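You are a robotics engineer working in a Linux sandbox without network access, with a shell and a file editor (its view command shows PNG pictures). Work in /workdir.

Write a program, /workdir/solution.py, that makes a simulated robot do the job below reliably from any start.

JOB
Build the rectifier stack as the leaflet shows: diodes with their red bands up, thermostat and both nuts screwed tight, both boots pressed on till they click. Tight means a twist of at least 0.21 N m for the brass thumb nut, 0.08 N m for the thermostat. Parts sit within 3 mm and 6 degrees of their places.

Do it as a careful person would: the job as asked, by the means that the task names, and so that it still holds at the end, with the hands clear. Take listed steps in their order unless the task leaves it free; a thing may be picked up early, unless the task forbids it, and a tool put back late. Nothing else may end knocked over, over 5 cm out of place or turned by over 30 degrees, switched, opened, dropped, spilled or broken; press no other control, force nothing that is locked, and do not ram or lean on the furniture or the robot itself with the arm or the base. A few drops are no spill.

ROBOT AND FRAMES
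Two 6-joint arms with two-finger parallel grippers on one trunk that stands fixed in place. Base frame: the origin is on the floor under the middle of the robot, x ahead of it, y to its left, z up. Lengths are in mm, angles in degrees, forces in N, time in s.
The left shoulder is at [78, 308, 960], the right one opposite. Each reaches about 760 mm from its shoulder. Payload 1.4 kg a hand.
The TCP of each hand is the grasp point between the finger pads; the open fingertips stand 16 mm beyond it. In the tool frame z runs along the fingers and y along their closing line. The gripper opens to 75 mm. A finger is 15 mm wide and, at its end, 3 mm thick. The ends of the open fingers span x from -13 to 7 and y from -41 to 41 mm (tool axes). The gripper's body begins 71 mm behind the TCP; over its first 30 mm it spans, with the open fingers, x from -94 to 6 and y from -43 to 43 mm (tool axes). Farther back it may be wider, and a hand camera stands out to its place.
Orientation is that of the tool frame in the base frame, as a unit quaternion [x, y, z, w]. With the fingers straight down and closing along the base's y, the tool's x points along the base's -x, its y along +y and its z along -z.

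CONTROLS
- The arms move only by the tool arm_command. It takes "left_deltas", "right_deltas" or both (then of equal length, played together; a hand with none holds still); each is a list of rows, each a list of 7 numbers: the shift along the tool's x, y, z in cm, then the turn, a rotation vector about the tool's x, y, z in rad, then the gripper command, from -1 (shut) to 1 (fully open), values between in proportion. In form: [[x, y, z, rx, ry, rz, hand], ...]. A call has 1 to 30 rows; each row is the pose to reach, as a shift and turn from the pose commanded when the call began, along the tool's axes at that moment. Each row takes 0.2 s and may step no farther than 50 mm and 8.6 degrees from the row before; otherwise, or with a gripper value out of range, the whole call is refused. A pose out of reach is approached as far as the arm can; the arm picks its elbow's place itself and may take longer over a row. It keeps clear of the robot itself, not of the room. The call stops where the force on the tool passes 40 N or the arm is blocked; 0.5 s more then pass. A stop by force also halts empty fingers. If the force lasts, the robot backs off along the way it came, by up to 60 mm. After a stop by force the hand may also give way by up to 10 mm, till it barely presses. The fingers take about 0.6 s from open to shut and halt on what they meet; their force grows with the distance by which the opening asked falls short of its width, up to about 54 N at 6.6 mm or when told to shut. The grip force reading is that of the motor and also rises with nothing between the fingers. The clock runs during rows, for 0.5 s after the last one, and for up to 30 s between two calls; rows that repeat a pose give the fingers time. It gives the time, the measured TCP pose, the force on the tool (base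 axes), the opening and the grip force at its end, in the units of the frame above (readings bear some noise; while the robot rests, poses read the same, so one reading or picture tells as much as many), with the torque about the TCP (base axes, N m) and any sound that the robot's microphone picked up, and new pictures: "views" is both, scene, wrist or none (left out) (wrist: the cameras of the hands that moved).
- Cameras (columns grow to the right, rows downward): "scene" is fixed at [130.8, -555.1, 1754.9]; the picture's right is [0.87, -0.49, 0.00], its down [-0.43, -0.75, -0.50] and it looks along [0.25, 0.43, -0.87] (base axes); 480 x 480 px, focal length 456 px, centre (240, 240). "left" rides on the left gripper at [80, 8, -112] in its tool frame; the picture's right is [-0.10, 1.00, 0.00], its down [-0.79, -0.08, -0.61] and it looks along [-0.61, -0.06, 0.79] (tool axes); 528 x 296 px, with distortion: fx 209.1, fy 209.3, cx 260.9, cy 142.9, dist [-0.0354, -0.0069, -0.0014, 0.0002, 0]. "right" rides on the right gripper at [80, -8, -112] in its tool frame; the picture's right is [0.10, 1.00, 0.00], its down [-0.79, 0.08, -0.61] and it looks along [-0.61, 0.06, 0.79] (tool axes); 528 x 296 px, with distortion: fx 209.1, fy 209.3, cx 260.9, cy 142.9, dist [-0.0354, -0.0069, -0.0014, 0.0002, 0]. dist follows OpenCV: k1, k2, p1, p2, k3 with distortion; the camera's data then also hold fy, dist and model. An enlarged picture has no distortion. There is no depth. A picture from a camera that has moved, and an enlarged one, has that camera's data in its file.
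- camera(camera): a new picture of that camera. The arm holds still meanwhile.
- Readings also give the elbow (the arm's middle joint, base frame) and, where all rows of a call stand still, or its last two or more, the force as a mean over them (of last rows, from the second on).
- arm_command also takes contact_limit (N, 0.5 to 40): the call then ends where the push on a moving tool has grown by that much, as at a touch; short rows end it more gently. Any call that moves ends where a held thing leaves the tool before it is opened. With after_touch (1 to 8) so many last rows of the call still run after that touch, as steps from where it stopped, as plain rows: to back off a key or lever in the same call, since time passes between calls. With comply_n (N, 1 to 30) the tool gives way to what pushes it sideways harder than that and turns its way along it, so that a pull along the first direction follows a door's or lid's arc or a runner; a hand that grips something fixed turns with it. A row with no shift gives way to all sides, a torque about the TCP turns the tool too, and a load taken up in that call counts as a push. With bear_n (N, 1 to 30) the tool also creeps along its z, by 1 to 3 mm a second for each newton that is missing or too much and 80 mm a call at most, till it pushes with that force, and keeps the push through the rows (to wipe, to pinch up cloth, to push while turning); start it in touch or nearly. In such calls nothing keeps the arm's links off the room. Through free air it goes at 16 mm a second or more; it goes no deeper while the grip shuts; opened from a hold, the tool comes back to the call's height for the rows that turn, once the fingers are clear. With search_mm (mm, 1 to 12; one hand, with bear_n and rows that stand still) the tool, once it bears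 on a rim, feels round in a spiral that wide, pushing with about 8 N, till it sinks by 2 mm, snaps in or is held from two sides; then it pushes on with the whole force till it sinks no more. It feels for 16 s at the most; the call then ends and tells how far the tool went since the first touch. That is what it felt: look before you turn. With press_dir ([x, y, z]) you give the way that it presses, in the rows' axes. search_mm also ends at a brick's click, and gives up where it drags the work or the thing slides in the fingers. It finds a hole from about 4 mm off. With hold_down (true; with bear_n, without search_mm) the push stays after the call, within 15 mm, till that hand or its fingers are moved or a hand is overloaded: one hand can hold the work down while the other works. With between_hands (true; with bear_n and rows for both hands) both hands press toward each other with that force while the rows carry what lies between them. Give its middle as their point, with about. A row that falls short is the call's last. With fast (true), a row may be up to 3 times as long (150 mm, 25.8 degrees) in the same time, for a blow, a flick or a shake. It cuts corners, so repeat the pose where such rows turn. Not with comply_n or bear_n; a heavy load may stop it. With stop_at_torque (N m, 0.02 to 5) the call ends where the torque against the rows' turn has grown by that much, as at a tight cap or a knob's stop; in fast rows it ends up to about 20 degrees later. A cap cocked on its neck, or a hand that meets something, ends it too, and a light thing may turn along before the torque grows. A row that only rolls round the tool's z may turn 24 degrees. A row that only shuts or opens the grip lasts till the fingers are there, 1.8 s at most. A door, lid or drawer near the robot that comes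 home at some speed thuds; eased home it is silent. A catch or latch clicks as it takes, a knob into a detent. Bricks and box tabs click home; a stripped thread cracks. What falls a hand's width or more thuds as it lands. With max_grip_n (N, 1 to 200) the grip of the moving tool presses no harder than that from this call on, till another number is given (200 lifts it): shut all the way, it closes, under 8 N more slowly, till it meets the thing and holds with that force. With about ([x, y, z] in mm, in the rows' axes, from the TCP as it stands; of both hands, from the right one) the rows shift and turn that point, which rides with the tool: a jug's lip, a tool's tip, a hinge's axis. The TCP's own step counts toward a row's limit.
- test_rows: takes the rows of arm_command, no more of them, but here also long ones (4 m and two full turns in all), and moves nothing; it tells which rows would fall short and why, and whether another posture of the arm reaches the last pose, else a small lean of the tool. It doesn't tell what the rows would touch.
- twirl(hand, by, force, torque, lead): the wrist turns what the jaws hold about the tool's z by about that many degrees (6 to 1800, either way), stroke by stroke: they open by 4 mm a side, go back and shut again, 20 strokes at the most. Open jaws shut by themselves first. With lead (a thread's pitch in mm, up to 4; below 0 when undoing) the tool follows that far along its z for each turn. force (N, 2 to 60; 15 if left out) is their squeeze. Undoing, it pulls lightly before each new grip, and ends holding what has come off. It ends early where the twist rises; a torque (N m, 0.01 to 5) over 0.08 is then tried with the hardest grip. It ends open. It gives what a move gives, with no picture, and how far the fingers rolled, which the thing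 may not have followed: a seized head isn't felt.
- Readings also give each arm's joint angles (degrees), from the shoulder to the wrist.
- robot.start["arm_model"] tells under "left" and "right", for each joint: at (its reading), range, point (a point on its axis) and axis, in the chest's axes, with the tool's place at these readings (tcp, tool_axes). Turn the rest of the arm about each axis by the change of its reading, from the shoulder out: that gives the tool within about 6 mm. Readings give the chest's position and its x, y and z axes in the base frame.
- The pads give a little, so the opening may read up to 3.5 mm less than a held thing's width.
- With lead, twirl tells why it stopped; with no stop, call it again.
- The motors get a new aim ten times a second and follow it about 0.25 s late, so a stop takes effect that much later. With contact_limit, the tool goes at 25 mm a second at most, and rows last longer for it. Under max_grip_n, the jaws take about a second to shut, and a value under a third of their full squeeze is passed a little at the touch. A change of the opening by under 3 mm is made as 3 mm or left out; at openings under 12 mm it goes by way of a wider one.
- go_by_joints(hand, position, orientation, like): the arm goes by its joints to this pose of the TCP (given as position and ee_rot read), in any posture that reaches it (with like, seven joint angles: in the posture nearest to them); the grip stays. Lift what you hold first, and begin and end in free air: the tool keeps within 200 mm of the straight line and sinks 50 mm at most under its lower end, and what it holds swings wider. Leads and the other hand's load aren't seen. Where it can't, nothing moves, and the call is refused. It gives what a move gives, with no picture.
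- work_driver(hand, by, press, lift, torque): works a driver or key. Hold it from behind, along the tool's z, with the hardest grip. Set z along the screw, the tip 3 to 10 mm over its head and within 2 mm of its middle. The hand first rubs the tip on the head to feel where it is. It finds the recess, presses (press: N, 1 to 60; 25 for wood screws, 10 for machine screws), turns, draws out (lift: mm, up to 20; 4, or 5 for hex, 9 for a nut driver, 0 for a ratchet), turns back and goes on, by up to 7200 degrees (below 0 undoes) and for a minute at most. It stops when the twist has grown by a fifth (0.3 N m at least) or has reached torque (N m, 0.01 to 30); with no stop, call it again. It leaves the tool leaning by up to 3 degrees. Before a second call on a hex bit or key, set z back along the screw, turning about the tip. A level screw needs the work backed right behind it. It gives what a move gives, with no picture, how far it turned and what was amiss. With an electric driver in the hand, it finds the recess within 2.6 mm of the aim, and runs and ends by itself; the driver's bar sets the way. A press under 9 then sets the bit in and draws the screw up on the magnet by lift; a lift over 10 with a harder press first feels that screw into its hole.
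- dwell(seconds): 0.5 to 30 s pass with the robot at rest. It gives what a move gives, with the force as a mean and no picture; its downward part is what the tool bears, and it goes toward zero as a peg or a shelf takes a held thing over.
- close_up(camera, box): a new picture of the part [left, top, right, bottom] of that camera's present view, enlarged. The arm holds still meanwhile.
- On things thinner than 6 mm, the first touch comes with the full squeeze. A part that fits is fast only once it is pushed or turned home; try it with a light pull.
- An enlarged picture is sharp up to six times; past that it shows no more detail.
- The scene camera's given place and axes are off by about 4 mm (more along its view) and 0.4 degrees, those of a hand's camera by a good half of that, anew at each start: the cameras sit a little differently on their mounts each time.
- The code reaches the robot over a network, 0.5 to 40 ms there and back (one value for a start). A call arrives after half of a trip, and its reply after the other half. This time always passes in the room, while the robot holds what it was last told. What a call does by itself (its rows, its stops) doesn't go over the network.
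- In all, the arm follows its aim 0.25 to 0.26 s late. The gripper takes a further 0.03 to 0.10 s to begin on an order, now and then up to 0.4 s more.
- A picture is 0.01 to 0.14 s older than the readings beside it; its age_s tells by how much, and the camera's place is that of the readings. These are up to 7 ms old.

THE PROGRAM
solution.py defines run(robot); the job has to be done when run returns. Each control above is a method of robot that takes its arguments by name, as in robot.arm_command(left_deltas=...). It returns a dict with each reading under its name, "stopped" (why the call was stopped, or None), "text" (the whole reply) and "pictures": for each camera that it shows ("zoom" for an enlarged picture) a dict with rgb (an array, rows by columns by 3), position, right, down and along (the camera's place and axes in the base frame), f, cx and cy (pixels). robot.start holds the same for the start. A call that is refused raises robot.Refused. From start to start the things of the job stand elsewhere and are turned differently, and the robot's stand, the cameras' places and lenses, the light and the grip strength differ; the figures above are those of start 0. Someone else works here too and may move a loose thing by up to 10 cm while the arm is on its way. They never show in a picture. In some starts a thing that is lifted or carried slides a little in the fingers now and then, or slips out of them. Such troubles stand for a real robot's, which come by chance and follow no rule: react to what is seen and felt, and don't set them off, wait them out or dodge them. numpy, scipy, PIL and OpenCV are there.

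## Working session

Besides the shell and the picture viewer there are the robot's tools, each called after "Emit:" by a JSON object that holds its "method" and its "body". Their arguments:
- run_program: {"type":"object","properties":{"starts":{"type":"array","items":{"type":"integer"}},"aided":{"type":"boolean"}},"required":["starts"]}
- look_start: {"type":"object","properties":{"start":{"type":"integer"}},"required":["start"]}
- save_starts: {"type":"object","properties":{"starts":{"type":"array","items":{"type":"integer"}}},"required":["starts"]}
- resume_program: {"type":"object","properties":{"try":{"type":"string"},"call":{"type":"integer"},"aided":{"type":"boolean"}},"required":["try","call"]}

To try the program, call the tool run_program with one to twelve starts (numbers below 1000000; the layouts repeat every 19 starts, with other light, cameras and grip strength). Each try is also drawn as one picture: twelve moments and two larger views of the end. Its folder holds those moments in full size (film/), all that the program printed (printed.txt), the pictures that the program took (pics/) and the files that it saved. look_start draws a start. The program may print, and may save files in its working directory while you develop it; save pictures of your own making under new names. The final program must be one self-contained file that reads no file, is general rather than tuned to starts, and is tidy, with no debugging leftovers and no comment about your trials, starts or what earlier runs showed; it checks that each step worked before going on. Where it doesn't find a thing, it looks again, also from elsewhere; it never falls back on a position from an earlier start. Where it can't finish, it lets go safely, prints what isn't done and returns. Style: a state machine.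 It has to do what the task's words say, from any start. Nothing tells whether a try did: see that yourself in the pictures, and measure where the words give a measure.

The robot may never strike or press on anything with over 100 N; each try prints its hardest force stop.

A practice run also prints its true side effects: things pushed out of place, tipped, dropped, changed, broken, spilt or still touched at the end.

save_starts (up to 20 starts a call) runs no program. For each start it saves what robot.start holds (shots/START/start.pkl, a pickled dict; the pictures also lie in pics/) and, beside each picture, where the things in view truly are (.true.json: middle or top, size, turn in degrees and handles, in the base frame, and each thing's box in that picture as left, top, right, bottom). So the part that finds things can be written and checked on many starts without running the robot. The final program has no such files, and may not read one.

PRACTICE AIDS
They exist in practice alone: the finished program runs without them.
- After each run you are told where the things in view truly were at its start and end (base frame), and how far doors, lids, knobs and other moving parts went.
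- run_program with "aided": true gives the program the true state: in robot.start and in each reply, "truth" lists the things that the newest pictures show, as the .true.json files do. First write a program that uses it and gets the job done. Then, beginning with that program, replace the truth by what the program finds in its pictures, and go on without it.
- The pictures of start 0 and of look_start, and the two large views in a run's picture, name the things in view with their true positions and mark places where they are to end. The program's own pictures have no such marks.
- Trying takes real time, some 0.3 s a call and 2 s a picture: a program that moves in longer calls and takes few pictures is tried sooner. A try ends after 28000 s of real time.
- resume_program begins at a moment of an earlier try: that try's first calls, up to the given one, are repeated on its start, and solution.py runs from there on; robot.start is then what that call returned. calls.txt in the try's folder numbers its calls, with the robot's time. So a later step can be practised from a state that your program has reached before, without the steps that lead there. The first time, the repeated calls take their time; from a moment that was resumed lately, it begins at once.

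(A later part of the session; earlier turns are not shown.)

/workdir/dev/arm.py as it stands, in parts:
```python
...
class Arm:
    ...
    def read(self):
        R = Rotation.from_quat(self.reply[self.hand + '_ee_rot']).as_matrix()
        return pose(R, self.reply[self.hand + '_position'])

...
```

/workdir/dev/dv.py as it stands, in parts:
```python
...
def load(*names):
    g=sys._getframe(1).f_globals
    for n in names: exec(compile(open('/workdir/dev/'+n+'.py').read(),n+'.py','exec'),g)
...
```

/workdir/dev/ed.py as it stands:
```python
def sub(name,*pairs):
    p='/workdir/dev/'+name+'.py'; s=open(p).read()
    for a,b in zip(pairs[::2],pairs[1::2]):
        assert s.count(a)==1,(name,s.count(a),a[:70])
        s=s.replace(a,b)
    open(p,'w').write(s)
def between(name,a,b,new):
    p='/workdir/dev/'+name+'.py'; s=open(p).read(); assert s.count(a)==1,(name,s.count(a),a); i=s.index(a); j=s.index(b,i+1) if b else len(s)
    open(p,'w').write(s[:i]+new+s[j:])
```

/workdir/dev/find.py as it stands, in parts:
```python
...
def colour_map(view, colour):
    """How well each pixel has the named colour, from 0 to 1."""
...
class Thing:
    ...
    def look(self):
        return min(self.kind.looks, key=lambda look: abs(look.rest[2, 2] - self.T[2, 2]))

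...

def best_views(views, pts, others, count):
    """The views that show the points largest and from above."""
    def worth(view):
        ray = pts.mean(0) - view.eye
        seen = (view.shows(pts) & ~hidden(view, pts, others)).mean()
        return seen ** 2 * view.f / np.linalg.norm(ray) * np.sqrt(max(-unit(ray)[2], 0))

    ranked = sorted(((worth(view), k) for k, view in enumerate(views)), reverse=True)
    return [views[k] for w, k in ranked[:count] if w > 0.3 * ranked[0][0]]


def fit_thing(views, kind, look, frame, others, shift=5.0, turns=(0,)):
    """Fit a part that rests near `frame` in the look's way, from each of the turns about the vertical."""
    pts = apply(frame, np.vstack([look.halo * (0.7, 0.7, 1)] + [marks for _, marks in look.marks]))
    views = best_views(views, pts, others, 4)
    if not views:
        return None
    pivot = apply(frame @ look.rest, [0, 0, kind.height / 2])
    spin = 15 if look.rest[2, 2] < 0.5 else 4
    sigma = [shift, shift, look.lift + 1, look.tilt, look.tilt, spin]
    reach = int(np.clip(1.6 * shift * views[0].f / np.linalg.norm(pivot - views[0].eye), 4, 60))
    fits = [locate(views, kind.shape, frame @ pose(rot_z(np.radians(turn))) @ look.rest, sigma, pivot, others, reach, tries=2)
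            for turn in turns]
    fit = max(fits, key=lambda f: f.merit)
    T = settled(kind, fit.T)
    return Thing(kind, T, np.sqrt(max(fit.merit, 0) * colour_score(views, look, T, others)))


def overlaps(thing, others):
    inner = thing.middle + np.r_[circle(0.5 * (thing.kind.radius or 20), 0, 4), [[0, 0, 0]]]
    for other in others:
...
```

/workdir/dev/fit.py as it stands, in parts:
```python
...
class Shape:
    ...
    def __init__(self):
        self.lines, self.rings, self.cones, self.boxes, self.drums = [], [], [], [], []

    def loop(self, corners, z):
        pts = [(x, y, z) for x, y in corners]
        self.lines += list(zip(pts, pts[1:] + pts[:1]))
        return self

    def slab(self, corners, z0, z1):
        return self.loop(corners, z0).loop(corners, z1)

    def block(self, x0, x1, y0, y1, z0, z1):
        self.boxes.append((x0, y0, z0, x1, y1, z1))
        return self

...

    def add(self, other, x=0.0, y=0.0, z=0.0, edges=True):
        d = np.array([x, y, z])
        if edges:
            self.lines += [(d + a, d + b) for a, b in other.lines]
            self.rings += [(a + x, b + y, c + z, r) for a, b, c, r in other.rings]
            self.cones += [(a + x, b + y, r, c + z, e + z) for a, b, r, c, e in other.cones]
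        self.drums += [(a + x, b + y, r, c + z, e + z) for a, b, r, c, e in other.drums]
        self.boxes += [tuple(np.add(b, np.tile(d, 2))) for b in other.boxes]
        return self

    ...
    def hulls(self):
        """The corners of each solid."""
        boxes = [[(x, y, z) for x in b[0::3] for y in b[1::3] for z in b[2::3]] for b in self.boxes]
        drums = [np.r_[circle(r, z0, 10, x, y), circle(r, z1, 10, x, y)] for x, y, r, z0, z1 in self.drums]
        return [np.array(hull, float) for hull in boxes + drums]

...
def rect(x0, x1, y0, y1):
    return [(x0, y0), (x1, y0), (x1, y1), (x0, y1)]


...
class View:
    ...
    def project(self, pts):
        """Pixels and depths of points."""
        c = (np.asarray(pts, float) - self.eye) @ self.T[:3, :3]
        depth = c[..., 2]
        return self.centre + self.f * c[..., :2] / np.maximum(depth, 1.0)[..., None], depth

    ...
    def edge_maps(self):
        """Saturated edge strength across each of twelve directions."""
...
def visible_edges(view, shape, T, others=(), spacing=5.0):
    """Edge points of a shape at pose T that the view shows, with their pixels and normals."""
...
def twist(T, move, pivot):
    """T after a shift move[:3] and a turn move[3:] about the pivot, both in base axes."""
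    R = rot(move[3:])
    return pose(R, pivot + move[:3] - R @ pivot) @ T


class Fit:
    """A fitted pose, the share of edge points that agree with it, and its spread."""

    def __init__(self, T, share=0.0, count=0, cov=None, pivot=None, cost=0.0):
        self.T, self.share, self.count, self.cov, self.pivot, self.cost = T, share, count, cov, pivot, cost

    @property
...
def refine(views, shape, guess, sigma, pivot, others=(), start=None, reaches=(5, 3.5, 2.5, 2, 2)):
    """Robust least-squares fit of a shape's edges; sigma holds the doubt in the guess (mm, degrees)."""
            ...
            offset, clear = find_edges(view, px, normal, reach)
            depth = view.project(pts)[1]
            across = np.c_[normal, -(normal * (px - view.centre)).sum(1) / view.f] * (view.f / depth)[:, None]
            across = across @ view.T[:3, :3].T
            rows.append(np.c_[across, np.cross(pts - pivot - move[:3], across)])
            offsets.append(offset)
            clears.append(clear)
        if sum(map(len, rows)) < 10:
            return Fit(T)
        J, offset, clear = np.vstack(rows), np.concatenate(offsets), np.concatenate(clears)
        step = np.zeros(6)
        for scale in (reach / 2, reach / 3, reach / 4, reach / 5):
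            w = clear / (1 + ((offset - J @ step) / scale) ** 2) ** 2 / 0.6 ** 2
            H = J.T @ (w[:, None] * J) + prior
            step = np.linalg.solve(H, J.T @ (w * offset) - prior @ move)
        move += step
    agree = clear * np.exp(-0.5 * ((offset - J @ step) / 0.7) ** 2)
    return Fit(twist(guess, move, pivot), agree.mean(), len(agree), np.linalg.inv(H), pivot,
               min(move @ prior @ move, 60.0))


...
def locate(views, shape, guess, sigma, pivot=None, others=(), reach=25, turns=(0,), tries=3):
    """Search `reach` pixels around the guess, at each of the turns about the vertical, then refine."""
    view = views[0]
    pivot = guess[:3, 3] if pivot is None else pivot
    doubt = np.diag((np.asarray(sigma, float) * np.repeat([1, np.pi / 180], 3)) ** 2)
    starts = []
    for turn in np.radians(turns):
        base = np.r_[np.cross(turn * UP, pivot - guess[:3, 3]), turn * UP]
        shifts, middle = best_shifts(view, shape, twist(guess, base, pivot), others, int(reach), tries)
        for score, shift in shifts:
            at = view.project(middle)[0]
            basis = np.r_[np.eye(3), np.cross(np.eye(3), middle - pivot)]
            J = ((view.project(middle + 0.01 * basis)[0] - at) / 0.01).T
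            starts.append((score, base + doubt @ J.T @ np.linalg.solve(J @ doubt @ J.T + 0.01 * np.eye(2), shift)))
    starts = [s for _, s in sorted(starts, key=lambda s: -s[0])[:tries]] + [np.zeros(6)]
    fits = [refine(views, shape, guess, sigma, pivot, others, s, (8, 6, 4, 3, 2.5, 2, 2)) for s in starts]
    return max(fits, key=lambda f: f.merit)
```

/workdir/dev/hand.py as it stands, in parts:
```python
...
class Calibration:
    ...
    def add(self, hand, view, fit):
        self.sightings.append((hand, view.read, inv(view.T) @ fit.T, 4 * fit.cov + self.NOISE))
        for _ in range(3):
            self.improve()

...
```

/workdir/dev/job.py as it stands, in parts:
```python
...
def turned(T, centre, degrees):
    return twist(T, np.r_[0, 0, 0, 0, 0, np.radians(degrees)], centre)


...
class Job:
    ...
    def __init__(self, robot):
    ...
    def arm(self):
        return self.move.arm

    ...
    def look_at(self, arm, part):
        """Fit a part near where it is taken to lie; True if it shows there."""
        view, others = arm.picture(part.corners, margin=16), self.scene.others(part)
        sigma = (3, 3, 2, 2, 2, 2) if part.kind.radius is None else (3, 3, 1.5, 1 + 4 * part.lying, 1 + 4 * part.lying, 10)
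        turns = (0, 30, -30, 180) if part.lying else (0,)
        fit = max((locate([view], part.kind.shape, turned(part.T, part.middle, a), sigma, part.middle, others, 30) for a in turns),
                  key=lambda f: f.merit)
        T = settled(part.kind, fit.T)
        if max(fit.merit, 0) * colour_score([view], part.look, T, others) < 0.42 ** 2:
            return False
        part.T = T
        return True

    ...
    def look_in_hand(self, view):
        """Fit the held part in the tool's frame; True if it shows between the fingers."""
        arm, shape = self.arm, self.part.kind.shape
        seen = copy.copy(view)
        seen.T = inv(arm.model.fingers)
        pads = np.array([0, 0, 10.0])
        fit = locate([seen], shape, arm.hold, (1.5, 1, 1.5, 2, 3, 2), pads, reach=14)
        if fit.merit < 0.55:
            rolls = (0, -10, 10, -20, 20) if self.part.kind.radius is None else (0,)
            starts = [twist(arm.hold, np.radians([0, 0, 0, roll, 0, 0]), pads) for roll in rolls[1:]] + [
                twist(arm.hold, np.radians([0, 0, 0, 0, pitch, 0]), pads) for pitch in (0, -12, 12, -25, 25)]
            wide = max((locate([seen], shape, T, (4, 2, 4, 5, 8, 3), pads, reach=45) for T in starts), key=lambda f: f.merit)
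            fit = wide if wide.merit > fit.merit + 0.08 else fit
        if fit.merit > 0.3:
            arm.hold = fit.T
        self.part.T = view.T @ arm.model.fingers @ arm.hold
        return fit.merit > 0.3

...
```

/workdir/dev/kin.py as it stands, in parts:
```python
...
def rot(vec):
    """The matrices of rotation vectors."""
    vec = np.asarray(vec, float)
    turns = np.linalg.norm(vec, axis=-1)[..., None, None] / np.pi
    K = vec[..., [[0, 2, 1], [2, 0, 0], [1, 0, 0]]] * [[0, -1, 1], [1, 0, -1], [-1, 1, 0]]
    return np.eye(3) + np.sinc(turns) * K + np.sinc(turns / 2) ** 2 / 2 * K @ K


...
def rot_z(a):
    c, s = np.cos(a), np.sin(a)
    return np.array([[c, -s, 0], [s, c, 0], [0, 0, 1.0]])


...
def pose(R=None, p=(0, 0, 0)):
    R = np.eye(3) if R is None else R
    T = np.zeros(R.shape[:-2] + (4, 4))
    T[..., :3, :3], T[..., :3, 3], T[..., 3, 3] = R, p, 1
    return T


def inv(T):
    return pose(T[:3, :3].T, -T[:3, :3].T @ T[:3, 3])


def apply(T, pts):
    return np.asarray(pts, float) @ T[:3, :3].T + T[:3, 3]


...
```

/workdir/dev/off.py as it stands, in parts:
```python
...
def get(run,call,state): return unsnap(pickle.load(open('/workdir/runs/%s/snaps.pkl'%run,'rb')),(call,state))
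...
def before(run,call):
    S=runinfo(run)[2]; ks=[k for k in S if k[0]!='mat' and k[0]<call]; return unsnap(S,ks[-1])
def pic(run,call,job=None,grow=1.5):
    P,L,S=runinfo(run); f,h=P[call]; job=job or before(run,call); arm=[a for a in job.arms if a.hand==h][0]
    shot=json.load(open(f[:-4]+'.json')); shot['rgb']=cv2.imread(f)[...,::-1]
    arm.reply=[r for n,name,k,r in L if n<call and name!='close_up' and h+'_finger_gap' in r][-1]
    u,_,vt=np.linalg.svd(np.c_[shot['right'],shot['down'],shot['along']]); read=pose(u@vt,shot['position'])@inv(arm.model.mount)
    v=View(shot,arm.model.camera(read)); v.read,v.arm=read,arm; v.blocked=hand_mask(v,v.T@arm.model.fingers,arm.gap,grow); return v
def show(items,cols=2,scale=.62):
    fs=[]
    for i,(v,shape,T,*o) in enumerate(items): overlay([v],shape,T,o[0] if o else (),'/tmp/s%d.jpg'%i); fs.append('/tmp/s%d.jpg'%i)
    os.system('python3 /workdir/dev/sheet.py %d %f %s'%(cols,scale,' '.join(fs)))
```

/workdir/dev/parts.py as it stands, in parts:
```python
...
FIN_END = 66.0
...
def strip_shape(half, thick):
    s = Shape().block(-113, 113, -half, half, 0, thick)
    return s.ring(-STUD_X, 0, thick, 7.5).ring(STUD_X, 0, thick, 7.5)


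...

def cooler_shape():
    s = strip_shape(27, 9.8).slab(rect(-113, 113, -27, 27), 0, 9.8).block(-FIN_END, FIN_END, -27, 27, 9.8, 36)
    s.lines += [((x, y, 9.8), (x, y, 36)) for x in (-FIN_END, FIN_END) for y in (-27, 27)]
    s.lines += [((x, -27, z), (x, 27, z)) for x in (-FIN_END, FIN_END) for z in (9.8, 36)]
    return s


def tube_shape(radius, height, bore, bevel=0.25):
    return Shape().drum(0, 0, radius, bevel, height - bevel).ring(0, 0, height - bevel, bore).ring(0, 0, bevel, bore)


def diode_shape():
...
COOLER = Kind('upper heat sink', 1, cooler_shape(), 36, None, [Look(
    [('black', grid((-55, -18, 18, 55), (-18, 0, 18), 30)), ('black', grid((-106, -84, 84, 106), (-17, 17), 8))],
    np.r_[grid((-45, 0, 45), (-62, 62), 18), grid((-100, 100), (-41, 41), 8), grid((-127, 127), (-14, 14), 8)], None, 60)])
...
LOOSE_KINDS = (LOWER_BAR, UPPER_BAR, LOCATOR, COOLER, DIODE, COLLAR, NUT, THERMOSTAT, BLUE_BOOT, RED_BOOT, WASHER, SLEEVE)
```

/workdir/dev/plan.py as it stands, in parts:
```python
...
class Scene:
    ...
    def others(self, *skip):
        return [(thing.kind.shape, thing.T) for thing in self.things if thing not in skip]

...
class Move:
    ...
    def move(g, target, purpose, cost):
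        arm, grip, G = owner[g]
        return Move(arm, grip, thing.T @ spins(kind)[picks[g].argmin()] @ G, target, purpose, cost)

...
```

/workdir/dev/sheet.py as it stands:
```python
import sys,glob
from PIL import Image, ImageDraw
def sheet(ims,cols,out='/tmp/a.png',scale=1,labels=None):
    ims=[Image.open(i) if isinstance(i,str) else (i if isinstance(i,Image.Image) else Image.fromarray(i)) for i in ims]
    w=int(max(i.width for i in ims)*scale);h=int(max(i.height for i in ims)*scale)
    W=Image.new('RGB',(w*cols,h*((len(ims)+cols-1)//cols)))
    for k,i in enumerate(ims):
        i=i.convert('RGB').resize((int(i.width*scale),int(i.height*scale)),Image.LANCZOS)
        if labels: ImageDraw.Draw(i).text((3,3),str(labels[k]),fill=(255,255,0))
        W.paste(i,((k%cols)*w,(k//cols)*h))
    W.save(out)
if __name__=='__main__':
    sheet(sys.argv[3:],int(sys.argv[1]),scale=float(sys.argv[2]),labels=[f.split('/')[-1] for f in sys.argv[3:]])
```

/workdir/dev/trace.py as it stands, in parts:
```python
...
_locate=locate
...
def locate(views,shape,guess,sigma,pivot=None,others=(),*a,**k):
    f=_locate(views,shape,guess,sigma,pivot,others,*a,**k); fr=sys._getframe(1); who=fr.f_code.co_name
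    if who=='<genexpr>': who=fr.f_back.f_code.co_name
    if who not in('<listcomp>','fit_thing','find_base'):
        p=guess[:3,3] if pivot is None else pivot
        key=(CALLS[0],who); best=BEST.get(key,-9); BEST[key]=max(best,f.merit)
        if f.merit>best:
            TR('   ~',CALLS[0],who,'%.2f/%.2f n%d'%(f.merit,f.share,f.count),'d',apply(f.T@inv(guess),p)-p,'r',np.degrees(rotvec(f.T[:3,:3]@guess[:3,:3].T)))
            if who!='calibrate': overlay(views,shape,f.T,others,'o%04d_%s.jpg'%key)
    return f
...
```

View /tmp/a.png

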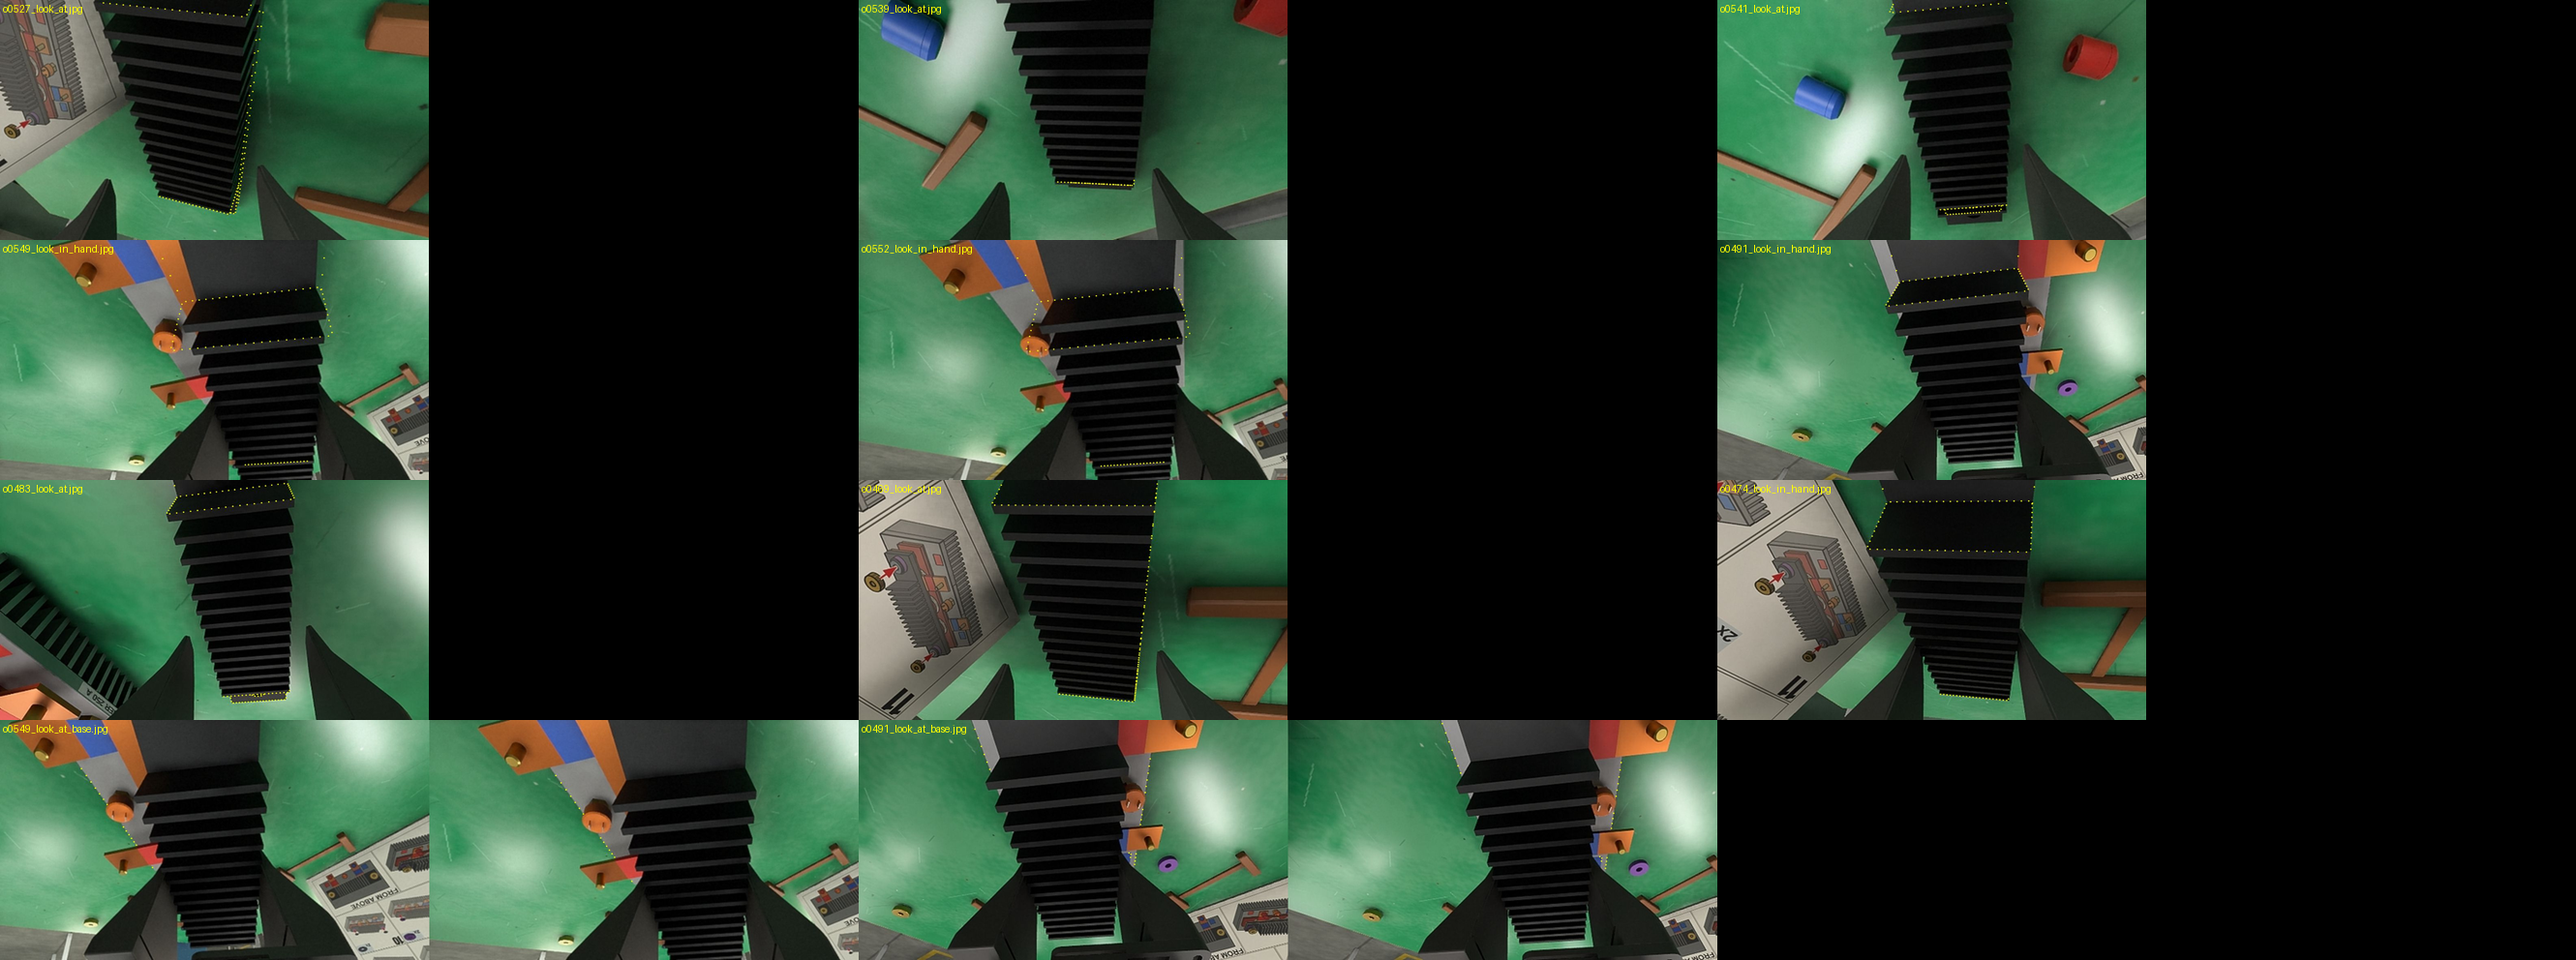

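```bash
cd /workdir/dev; grep -n "\.add(\|\.spread(\|FIN_END" fit.py parts.py hand.py find.py plan.py job.py calviews.py kin.py | cut -c1-140
cat > /tmp/e.py <<'E'
exec(open('/workdir/dev/ed.py').read())
sub('fit','''        self.lines, self.rings, self.cones, self.boxes, self.drums = [], [], [], [], []
''','''        self.lines, self.rings, self.cones, self.boxes, self.drums = [], [], [], [], []
        self.period = 0.0
''',
'''    def add(self, other, x=0.0, y=0.0, z=0.0, edges=True):
        d = np.array([x, y, z])
        if edges:
            self.lines += [(d + a, d + b) for a, b in other.lines]
            self.rings += [(a + x, b + y, c + z, r) for a, b, c, r in other.rings]
            self.cones += [(a + x, b + y, r, c + z, e + z) for a, b, r, c, e in other.cones]
''','''    def add(self, other, x=0.0, y=0.0, z=0.0):
        d = np.array([x, y, z])
        self.lines += [(d + a, d + b) for a, b in other.lines]
        self.rings += [(a + x, b + y, c + z, r) for a, b, c, r in other.rings]
        self.cones += [(a + x, b + y, r, c + z, e + z) for a, b, r, c, e in other.cones]
''',
'''    def __init__(self, T, share=0.0, count=0, cov=None, pivot=None, cost=0.0):
        self.T, self.share, self.count, self.cov, self.pivot, self.cost = T, share, count, cov, pivot, cost
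''','''    def __init__(self, T, move, share=0.0, count=0, cov=None, pivot=None, cost=0.0):
        self.T, self.move, self.share, self.count, self.cov, self.pivot, self.cost = T, move, share, count, cov, pivot, cost
''','return Fit(T)','return Fit(T, move)',
'return Fit(twist(guess, move, pivot), agree.mean()','return Fit(twist(guess, move, pivot), move, agree.mean()',
'''    return max(fits, key=lambda f: f.merit)
''','''    fit = max(fits, key=lambda f: f.merit)
    if getattr(shape, 'period', 0):
        starts = [fit.move + np.r_[k * shape.period * fit.T[:3, 0], 0, 0, 0] for k in range(-2, 3)]
        fit = max((refine(views, shape, guess, sigma, pivot, others, s, (2, 2)) for s in starts),
                  key=lambda f: (f.share - 0.4) * f.count - 0.1 * f.cost)
    return fit
''')
between('parts','def cooler_shape','def tube_shape','''def cooler_shape():
    s = strip_shape(27, 9.8).slab(rect(-113, 113, -27, 27), 0, 9.8).block(-FIN_END, FIN_END, -27, 27, 9.8, 36)
    s.lines += [((x, y, 9.8), (x, y, 36)) for x in (-FIN_END, FIN_END) for y in (-27, 27)]
    s.lines += [((x, -27, 9.8), (x, 27, 9.8)) for x in (-FIN_END, FIN_END)]
    fins, s.period = np.linspace(-FIN_END, FIN_END - 3, 14, retstep=True)
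    for x in fins:
        s.loop(rect(x, x + 3, -27, 27), 36)
    return s


''')
E
python3 /tmp/e.py; cat > /tmp/t.py <<'E'
exec(open('/workdir/dev/off.py').read())
import time
items=[]
for run,call,hand in (('033_start84',527,0),('033_start84',539,0),('033_start84',541,0),('033_start84',546,1),('033_start84',549,1),('033_start77',491,1),('033_start77',469,0),('033_start77',474,1),('033_start84',532,1)):
    job=before(run,call+1); v=pic(run,call,job); part=job.part; arm=v.arm; t=time.time()
    if hand:
        v.T=inv(arm.model.fingers); f=_locate([v],COOLER.shape,arm.hold,(1.5,1,1.5,2,3,2),np.array([0,0,10.]),reach=14); 
    else: f=_locate([v],COOLER.shape,part.T,(3,3,2,2,2,2),part.middle,job.scene.others(part),30)
    print(call,'%.2f %.2f'%(f.merit,f.share),f.count,f.move[:3].round(1),np.degrees(f.move[3:]).round(1),'%.1fs'%(time.time()-t))
    items.append((v,COOLER.shape,f.T))
show(items,3,.62)
E
python3 /tmp/t.py
```

```text
fit.py:41:        self.boxes += [tuple(np.add(b, np.tile(d, 2))) for b in other.boxes]
parts.py:11:FIN_END = 66.0
parts.py:52:    s = strip_shape(27, 9.8).slab(rect(-113, 113, -27, 27), 0, 9.8).block(-FIN_END, FIN_END, -27, 27, 9.8, 36)
parts.py:53:    s.lines += [((x, y, 9.8), (x, y, 36)) for x in (-FIN_END, FIN_END) for y in (-27, 27)]
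parts.py:54:    s.lines += [((x, -27, z), (x, 27, z)) for x in (-FIN_END, FIN_END) for z in (9.8, 36)]
job.py:234:                    calibration.add(arm.hand, view, fit)
527 0.78 0.85 690 [ -0.2 -10.1   0.4] [-0.  -0.   0.1] 0.5s
539 0.86 0.87 580 [-0.2 -0.5 -0.1] [ 1.8 -1.7  0.1] 0.5s
541 0.78 0.87 619 [ 7.5  2.8 -2.3] [ 4.2 -2.2  1.8] 0.4s
546 0.03 0.30 383 [-9.8  1.1  1.7] [ 0.7  0.7 -0.1] 0.3s
549 0.10 0.34 540 [-8.8 -0.1  2. ] [2.4 2.8 1.4] 0.3s
491 0.92 0.92 437 [ 0.1 -0.   0.3] [-0.   0.2  0. ] 0.3s
469 0.90 0.90 752 [-0.  -0.   0.1] [ 0.   0.1 -0. ] 0.5s
474 0.87 0.87 653 [-0.   0.2 -0.3] [-0.3 -0.1 -0.1] 0.3s
532 0.82 0.82 727 [-0.1  0.1 -0.4] [-0.1 -0.2 -0.1] 0.3s
```

View /tmp/a.png

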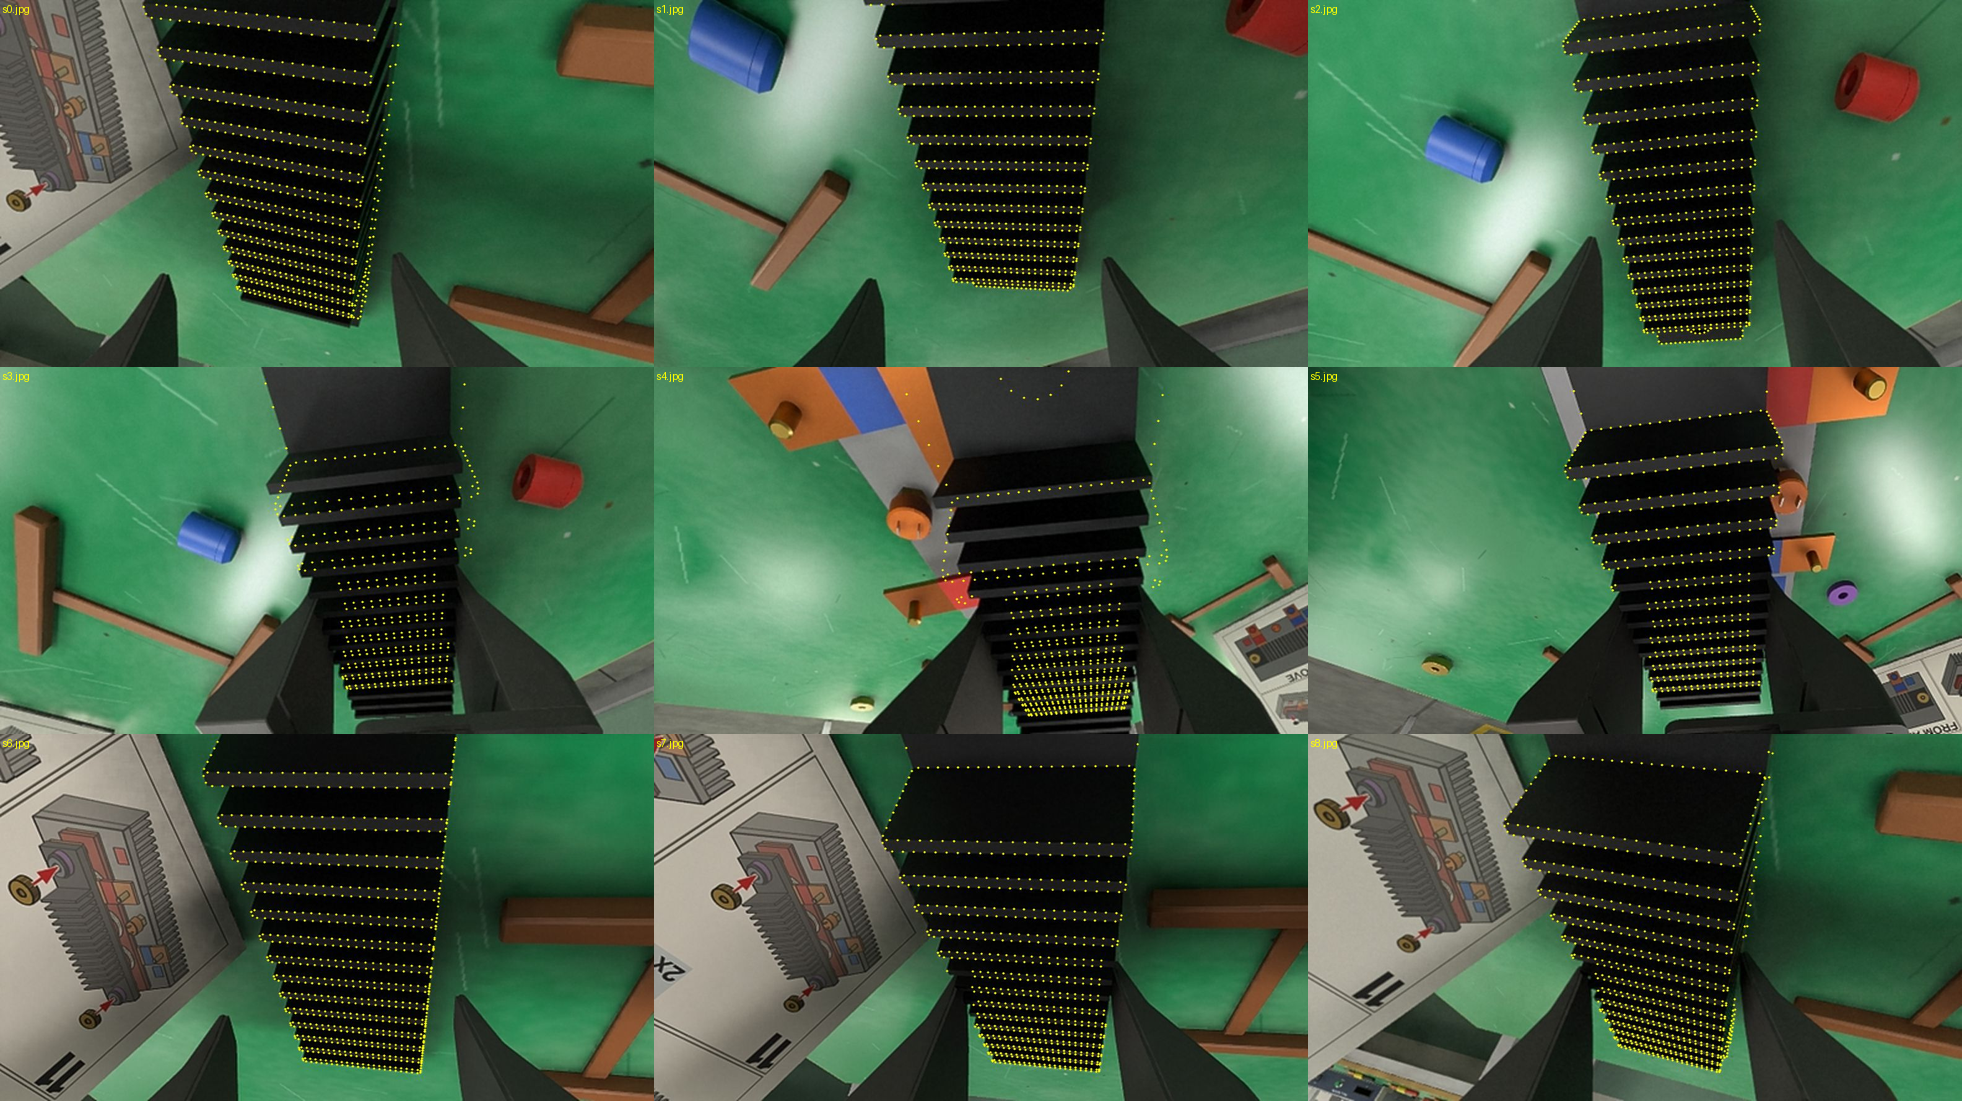

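```bash
cd /workdir/dev; cat > /tmp/e.py <<'E'
exec(open('/workdir/dev/ed.py').read())
sub('fit','''        self.period = 0.0
''','',
'''    fit = max(fits, key=lambda f: f.merit)
    if getattr(shape, 'period', 0):
        starts = [fit.move + np.r_[k * shape.period * fit.T[:3, 0], 0, 0, 0] for k in range(-2, 3)]
        fit = max((refine(views, shape, guess, sigma, pivot, others, s, (2, 2)) for s in starts),
                  key=lambda f: (f.share - 0.4) * f.count - 0.1 * f.cost)
    return fit
''','''    return max(fits, key=lambda f: f.merit)
''',
'def __init__(self, T, move, share=0.0','def __init__(self, T, share=0.0','self.T, self.move, self.share, self.count, self.cov, self.pivot, self.cost = T, move, share','self.T, self.share, self.count, self.cov, self.pivot, self.cost = T, share',
'return Fit(T, move)','return Fit(T)','return Fit(twist(guess, move, pivot), move, agree.mean()','return Fit(twist(guess, move, pivot), agree.mean()')
sub('parts','''    fins, s.period = np.linspace(-FIN_END, FIN_END - 3, 14, retstep=True)
    for x in fins:
''','''    for x in FIN_PITCH * np.arange(14) - FIN_END:
''','FIN_END = 66.0','FIN_END, FIN_PITCH = 66.0, 9.923')
sub('find','''def best_views(''','''def covered(view, shape, T):
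    """The pixels that a shape's solids cover."""
    cover = np.zeros((view.height, view.width), np.uint8)
    for hull in shape.hulls():
        px, depth = view.project(apply(T, hull))
        if depth.min() > 15:
            cv2.fillConvexPoly(cover, cv2.convexHull(np.clip(16 * px, -1e5, 1e5).round().astype(np.int32)), 1, shift=4)
    return cover > 0


def locate_part(views, kind, guess, sigma, pivot=None, others=(), reach=25, **options):
    """Like locate. One fin looks like the next, so the upper heat sink is then tried whole fins farther."""
    fit = locate(views, kind.shape, guess, sigma, pivot, others, reach, **options)
    if kind is not COOLER or fit.share < 0.3:
        return fit

    def worth(f):
        black = sum((colour_map(view, 'black') - 0.5)[covered(view, kind.shape, f.T) & ~view.blocked].sum() for view in views)
        return (f.share - 0.4) * f.count + black / 12

    fits = [refine(views, kind.shape, fit.T @ pose(None, (k * FIN_PITCH, 0, 0)), (1, 1, 1, 1, 1, 1), fit.pivot, others, reaches=(2, 2))
            for k in range(-2, 3)]
    if DBG: print([(round((f.share - 0.4) * f.count), round(worth(f)-worth(fits[2]))) for f in fits])
    return max(fits, key=worth)


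def best_views(''')
E
python3 /tmp/e.py; cat > /tmp/t.py <<'E'
exec(open('/workdir/dev/off.py').read())
import time
DBG=1; locate=_locate
items=[]
for run,call,hand in (('033_start84',527,0),('033_start84',539,0),('033_start84',541,0),('033_start77',491,1),('033_start77',469,0),('033_start77',481,0),('033_start77',483,0),('033_start77',474,1),('033_start84',532,1)):
    job=before(run,call+1); v=pic(run,call,job); part=job.part; arm=v.arm; t=time.time()
    if hand:
        v.T=inv(arm.model.fingers); f=locate_part([v],COOLER,arm.hold,(1.5,1,1.5,2,3,2),np.array([0,0,10.]),reach=14); 
    else: f=locate_part([v],COOLER,part.T,(3,3,2,2,2,2),part.middle,job.scene.others(part),30)
    print(call,'%.2f %.2f'%(f.merit,f.share),f.count,'%.1fs'%(time.time()-t))
    items.append((v,COOLER.shape,f.T))
show(items,3,.45)
E
python3 /tmp/t.py
```

```text
[(303, -54), (311, -14), (306, 0), (256, -96), (212, -215)]
527 0.83 0.83 717 0.4s
[(256, 25), (275, 66), (237, 0), (220, -39), (163, -149)]
539 0.87 0.87 580 0.5s
[(228, -127), (240, -87), (290, 0), (232, -93), (188, -174)]
541 0.87 0.87 619 0.5s
[(221, -138), (194, -100), (229, 0), (182, -78), (151, -131)]
491 0.92 0.92 437 0.3s
[(341, -100), (368, -41), (374, 0), (314, -120), (263, -228)]
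469 0.90 0.90 752 0.5s
[(297, -116), (324, -53), (353, 0), (307, -75), (242, -202)]
481 0.92 0.92 686 0.5s
[(240, -143), (254, -103), (312, 0), (246, -102), (205, -177)]
483 0.90 0.90 623 0.5s
[(253, -215), (271, -127), (308, 0), (229, -151), (180, -268)]
474 0.87 0.87 653 0.3s
[(257, -182), (267, -121), (305, 0), (234, -144), (183, -257)]
532 0.82 0.82 727 0.3s
```

```bash
cd /workdir/dev; cat > /tmp/e.py <<'E'
exec(open('/workdir/dev/ed.py').read())
sub('find','black / 12','black / 5','''    if DBG: print([(round((f.share - 0.4) * f.count), round(worth(f)-worth(fits[2]))) for f in fits])
''','',
'fits = [locate(views, kind.shape, frame @ pose(rot_z(np.radians(turn))) @ look.rest, sigma, pivot, others, reach, tries=2)','fits = [locate_part(views, kind, frame @ pose(rot_z(np.radians(turn))) @ look.rest, sigma, pivot, others, reach, tries=2)')
sub('job','fit = max((locate([view], part.kind.shape, turned(','fit = max((locate_part([view], part.kind, turned(',
'arm, shape = self.arm, self.part.kind.shape','arm, kind = self.arm, self.part.kind',
'fit = locate([seen], shape, arm.hold','fit = locate_part([seen], kind, arm.hold',
'if self.part.kind.radius is None else (0,)','if kind.radius is None else (0,)',
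'wide = max((locate([seen], shape, T,','wide = max((locate_part([seen], kind, T,')
sub('trace',"    if who=='<genexpr>': who=fr.f_back.f_code.co_name\n","    while who in('<genexpr>','locate_part'): fr=fr.f_back; who=fr.f_code.co_name\n")
E
python3 /tmp/e.py; cat > t_hand.py <<'E'
exec(open('/workdir/dev/off.py').read())
import time,re
locate=_locate; rng=np.random.default_rng(0); res={}
for run in ('033_start77','033_start79','033_start84'):
    seen={}
    for l in open('/workdir/runs/%s/trace.txt'%run):
        m=re.match(r' +~ (\d+) look_in_hand (0\.\d+)',l)
        if not m or float(m[2])<.66: continue
        call=int(m[1]); job=before(run,call+1)
        if job.move is None or job.arm.hold is None: continue
        k=job.part.kind.name; seen[k]=seen.get(k,0)+1
        if seen[k]>2: continue
        v=pic(run,call,job); arm=job.arm; job.look_in_hand(v); true=arm.hold.copy()
        for i in range(4):
            a=rng.uniform(0,6.28); mv=np.r_[5*np.cos(a),0,5*np.sin(a),0,np.radians(rng.normal()*6),0]
            arm.hold=twist(true,mv,np.array([0,0,10.])); t=time.time(); ok=job.look_in_hand(v)
            c=job.part.kind.shape.hulls()[0]; e=np.abs(apply(arm.hold,c)-apply(true,c)).max() if job.part.kind.radius is None else np.abs(apply(arm.hold,[(0,0,0),(0,0,job.part.kind.height)])-apply(true,[(0,0,0),(0,0,job.part.kind.height)])).max()
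            res.setdefault(k,[]).append((e,ok,time.time()-t))
for k,r in res.items(): r=np.array(r); print(k,len(r),'good',(r[:,0]<1).sum(),'bad but ok',((r[:,0]>=1)&(r[:,1]>0)).sum(),'t %.1f'%r[:,2].mean(),np.sort(r[:,0])[-5:].round(1))
E
python3 t_hand.py
```

```text
thermostat 20 good 10 bad but ok 10 t 0.3 [4.1 4.1 4.1 4.2 5.8]
sleeve 24 good 18 bad but ok 6 t 0.2 [1.7 1.9 2.3 2.7 5.4]
lower bar 24 good 22 bad but ok 2 t 0.2 [0.2 0.2 0.3 4.1 5.6]
locator 24 good 16 bad but ok 5 t 0.5 [10.4 11.6 14.7 17.  46.2]
diode 24 good 11 bad but ok 13 t 0.3 [1.9 1.9 1.9 2.6 3. ]
upper bar 24 good 17 bad but ok 6 t 0.3 [4.7 4.7 6.8 7.3 9.5]
upper heat sink 24 good 2 bad but ok 22 t 1.9 [46.3 46.5 48.  48.6 51.6]
collar 24 good 23 bad but ok 1 t 0.2 [0.3 0.3 0.4 0.5 1.5]
washer 16 good 16 bad but ok 0 t 0.2 [0.6 0.6 0.6 0.8 0.9]
nut 8 good 7 bad but ok 1 t 0.2 [0.2 0.2 0.3 0.3 1.2]
blue boot 8 good 3 bad but ok 5 t 0.4 [1.6 1.7 1.7 2.  2.7]
red boot 4 good 1 bad but ok 3 t 0.1 [0.4 1.9 4.5 4.5]
```

```bash
cd /workdir/dev; cat > /tmp/t.py <<'E'
exec(open('/workdir/dev/off.py').read())
import time,re
locate=_locate
if not os.path.exists('/tmp/hs.pkl'):
  H=[]
  for run in ('033_start77','033_start79','033_start84'):
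    seen={}
    for l in open('/workdir/runs/%s/trace.txt'%run):
        m=re.match(r' +~ (\d+) look_in_hand (0\.\d+)',l)
        if not m or float(m[2])<.66: continue
        call=int(m[1]); job=before(run,call+1)
        if job.move is None or job.arm.hold is None: continue
        k=job.part.kind.name; seen[k]=seen.get(k,0)+1
        if seen[k]>(2 if k!='upper heat sink' else 4): continue
        v=pic(run,call,job); arm=job.arm; v.T=inv(arm.model.fingers); T=arm.hold
        for i in range(3): f=locate_part([v],job.part.kind,T,(3,2,3,4,6,3),np.array([0,0,10.]),reach=14); T=f.T
        print(run[-2:],call,k,'%.2f'%f.share,end='; ')
        if f.share>.6: H.append((run,call,k,T))
  pickle.dump(H,open('/tmp/hs.pkl','wb'))
H=pickle.load(open('/tmp/hs.pkl','rb')); KINDS={k.name:k for k in LOOSE_KINDS}
def best_moves(view,shape,guess,sigma,pivot,others,count,N=1500,E=60,plan=((6,.45),(4,.3),(3,.2),(2,.12),(1,.06),(1,0))):
    pts,px,normal=visible_edges(view,shape,guess,others)
    if len(pts)<10: return []
    keep=np.linspace(0,len(pts)-1,min(len(pts),140)).astype(int)
    bins=(np.arctan2(normal[keep,1],normal[keep,0])*12/np.pi).round().astype(int)%12
    scale=np.asarray(sigma,float)*np.repeat([1,np.pi/180],3); rng=np.random.default_rng(0)
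    draws=rng.normal(size=(N,6))
    for blur,jit in plan:
        maps=np.array([cv2.GaussianBlur(cv2.dilate(m,np.ones((blur|1,)*2)),(0,0),blur/2) for m in view.edge_maps()])
        maps=np.pad(maps,((0,0),(1,1),(1,1)),constant_values=.15)
        mv=draws*scale
        u,v=np.moveaxis(view.project((pts[keep]-pivot)@np.swapaxes(rot(mv[:,3:]),1,2)+(pivot+mv[:,:3])[:,None])[0].round().astype(int)+1,-1,0)
        score=maps[bins,v.clip(0,view.height+1),u.clip(0,view.width+1)].mean(1)-.004*(draws**2).sum(1)
        order=np.argsort(-score); elite=[]
        pool=draws[order[:300]]; D=np.linalg.norm(pool[:,None]-pool[None],axis=2)
        elite=pool[(np.tril(D<SEP*max(jit,.15),-1).sum(1)<=NICHE)][:E]
        draws=np.r_[elite,np.repeat(elite,N//len(elite),0)+jit*rng.normal(size=(len(elite)*(N//len(elite)),6))]
    out=[]
    for d in elite:
        if all(np.linalg.norm(d-o)>.5 for o in out): out.append(d)
    return [d*scale for d in out[:count]]
def fins(views,kind,fit,others=()):
    if kind is not COOLER or fit.share<.3: return fit
    def worth(f):
        black = sum((colour_map(view, 'black') - 0.5)[covered(view, kind.shape, f.T) & ~view.blocked].sum() for view in views)
        return (f.share - 0.4) * f.count + black / 5
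    return max([refine(views, kind.shape, fit.T @ pose(None, (k * FIN_PITCH, 0, 0)), (1, 1, 1, 1, 1, 1), fit.pivot, others, reaches=(2, 2)) for k in range(-2, 3)],key=worth)
V=[]
for run,call,k,T in H:
    job=before(run,call+1); v=pic(run,call,job); v.T=inv(job.arm.model.fingers); V.append((v,KINDS[k],T))
pads=np.array([0,0,10.])
for SEP,NICHE in ((0,0),(3,1)):
  res={}; rng=np.random.default_rng(0)
  for v,kind,true in V:
    for i in range(4):
        a=rng.uniform(0,6.28); mv=np.r_[5*np.cos(a),rng.normal()*.5,5*np.sin(a),np.radians(rng.normal(size=3)*(1.5,6,1))]
        g=twist(true,mv,pads); t=time.time(); sg=(4,1,4,2.5,7,1.5)
        fs=[refine([v],kind.shape,g,sg,pads,(),s,(4,3,2.5,2,2)) for s in best_moves(v,kind.shape,g,sg,pads,(),3)+[None]]
        f=fins([v],kind,max(fs,key=lambda f:f.merit))
        c=kind.shape.hulls()[0] if kind.radius is None else [(0,0,0),(0,0,kind.height)]
        res.setdefault(kind.name,[]).append((np.abs(apply(f.T,c)-apply(true,c)).max(),f.merit,time.time()-t))
  print(SEP,NICHE)
  for k,r in res.items(): r=np.array(r); print(' ',k,len(r),'good',(r[:,0]<1).sum(),'t %.1f'%r[:,2].mean(),r[np.argsort(r[:,0])[-4:],:2].round(2).tolist())
E
python3 /tmp/t.py
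```

```text
77 110 thermostat 0.74; 77 112 thermostat 0.87; 77 168 sleeve 0.77; 77 171 sleeve 0.67; 77 223 lower bar 0.91; 77 226 lower bar 0.92; 77 312 locator 0.89; 77 315 locator 0.90; 77 357 diode 0.83; 77 360 diode 0.73; 77 409 upper bar 0.84; 77 413 upper bar 0.75; 77 474 upper heat sink 0.87; 77 476 upper heat sink 0.87; 77 488 upper heat sink 0.87; 77 491 upper heat sink 0.92; 77 533 collar 0.70; 77 536 collar 0.75; 77 578 washer 0.82; 77 581 washer 0.88; 79 98 nut 0.74; 79 101 nut 0.71; 79 114 collar 0.75; 79 116 collar 0.73; 79 153 thermostat 0.68; 79 194 sleeve 0.68; 79 197 sleeve 0.80; 79 255 lower bar 0.89; 79 258 lower bar 0.87; 79 352 locator 0.87; 79 354 locator 0.88; 79 461 diode 0.72; 79 464 diode 0.67; 79 516 upper bar 0.73; 79 519 upper bar 0.85; 79 630 upper heat sink 0.78; 79 632 upper heat sink 0.73; 79 647 upper heat sink 0.25; 79 659 upper heat sink 0.23; 79 1168 washer 0.87; 79 1171 washer 0.83; 79 1341 blue boot 0.76; 79 1345 blue boot 0.80; 79 1376 red boot 0.67; 84 96 collar 0.71; 84 98 collar 0.70; 84 159 thermostat 0.80; 84 163 thermostat 0.84; 84 203 sleeve 0.72; 84 230 sleeve 0.65; 84 251 lower bar 0.85; 84 254 lower bar 0.88; 84 300 locator 0.91; 84 302 locator 0.88; 84 356 diode 0.68; 84 373 diode 0.73; 84 407 upper bar 0.80; 84 410 upper bar 0.91; 84 532 upper heat sink 0.82; 84 555 upper heat sink 0.35; 84 558 upper heat sink 0.35; 84 561 upper heat sink 0.37; 0 0
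  thermostat 20 good 16 t 0.2 [[5.17, 0.61], [5.87, 0.57], [6.96, 0.52], [7.09, 0.54]]
  sleeve 24 good 23 t 0.2 [[0.23, 0.65], [0.3, 0.65], [0.61, 0.7], [5.37, 0.61]]
  lower bar 24 good 23 t 0.2 [[0.09, 0.85], [0.12, 0.83], [0.4, 0.82], [2.77, 0.79]]
  locator 24 good 24 t 0.2 [[0.06, 0.85], [0.07, 0.85], [0.09, 0.86], [0.13, 0.85]]
  diode 24 good 19 t 0.2 [[1.69, 0.7], [1.7, 0.71], [2.07, 0.75], [2.41, 0.65]]
  upper bar 24 good 24 t 0.2 [[0.06, 0.82], [0.06, 0.76], [0.07, 0.78], [0.07, 0.72]]
  upper heat sink 28 good 28 t 0.3 [[0.01, 0.87], [0.02, 0.92], [0.04, 0.87], [0.05, 0.87]]
  collar 24 good 24 t 0.2 [[0.04, 0.69], [0.04, 0.71], [0.05, 0.71], [0.09, 0.75]]
  washer 16 good 16 t 0.2 [[0.11, 0.79], [0.13, 0.8], [0.14, 0.86], [0.17, 0.79]]
  nut 8 good 8 t 0.2 [[0.06, 0.71], [0.06, 0.68], [0.06, 0.69], [0.06, 0.73]]
  blue boot 8 good 3 t 0.2 [[1.64, 0.56], [1.64, 0.58], [2.29, 0.49], [2.62, 0.72]]
  red boot 4 good 2 t 0.2 [[0.03, 0.66], [0.08, 0.65], [2.15, 0.65], [4.14, 0.72]]
3 1
  thermostat 20 good 17 t 0.2 [[0.58, 0.71], [5.07, 0.46], [5.87, 0.57], [7.08, 0.54]]
  sleeve 24 good 22 t 0.1 [[0.3, 0.65], [0.79, 0.7], [1.79, 0.63], [5.39, 0.61]]
  lower bar 24 good 24 t 0.2 [[0.03, 0.83], [0.04, 0.86], [0.04, 0.86], [0.05, 0.86]]
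  locator 24 good 24 t 0.2 [[0.06, 0.85], [0.07, 0.85], [0.08, 0.86], [0.13, 0.85]]
  diode 24 good 18 t 0.2 [[1.69, 0.71], [2.07, 0.75], [2.33, 0.65], [2.49, 0.65]]
  upper bar 24 good 24 t 0.2 [[0.05, 0.79], [0.06, 0.76], [0.06, 0.78], [0.06, 0.72]]
  upper heat sink 28 good 28 t 0.3 [[0.01, 0.92], [0.03, 0.73], [0.04, 0.87], [0.04, 0.87]]
  collar 24 good 24 t 0.2 [[0.04, 0.7], [0.04, 0.71], [0.05, 0.71], [0.09, 0.75]]
  washer 16 good 16 t 0.2 [[0.11, 0.79], [0.12, 0.8], [0.14, 0.86], [0.18, 0.79]]
  nut 8 good 8 t 0.2 [[0.05, 0.69], [0.05, 0.7], [0.06, 0.68], [0.07, 0.73]]
  blue boot 8 good 4 t 0.1 [[1.6, 0.58], [1.66, 0.55], [2.29, 0.49], [2.63, 0.72]]
  red boot 4 good 1 t 0.1 [[0.09, 0.65], [2.07, 0.66], [2.15, 0.65], [4.47, 0.74]]
```

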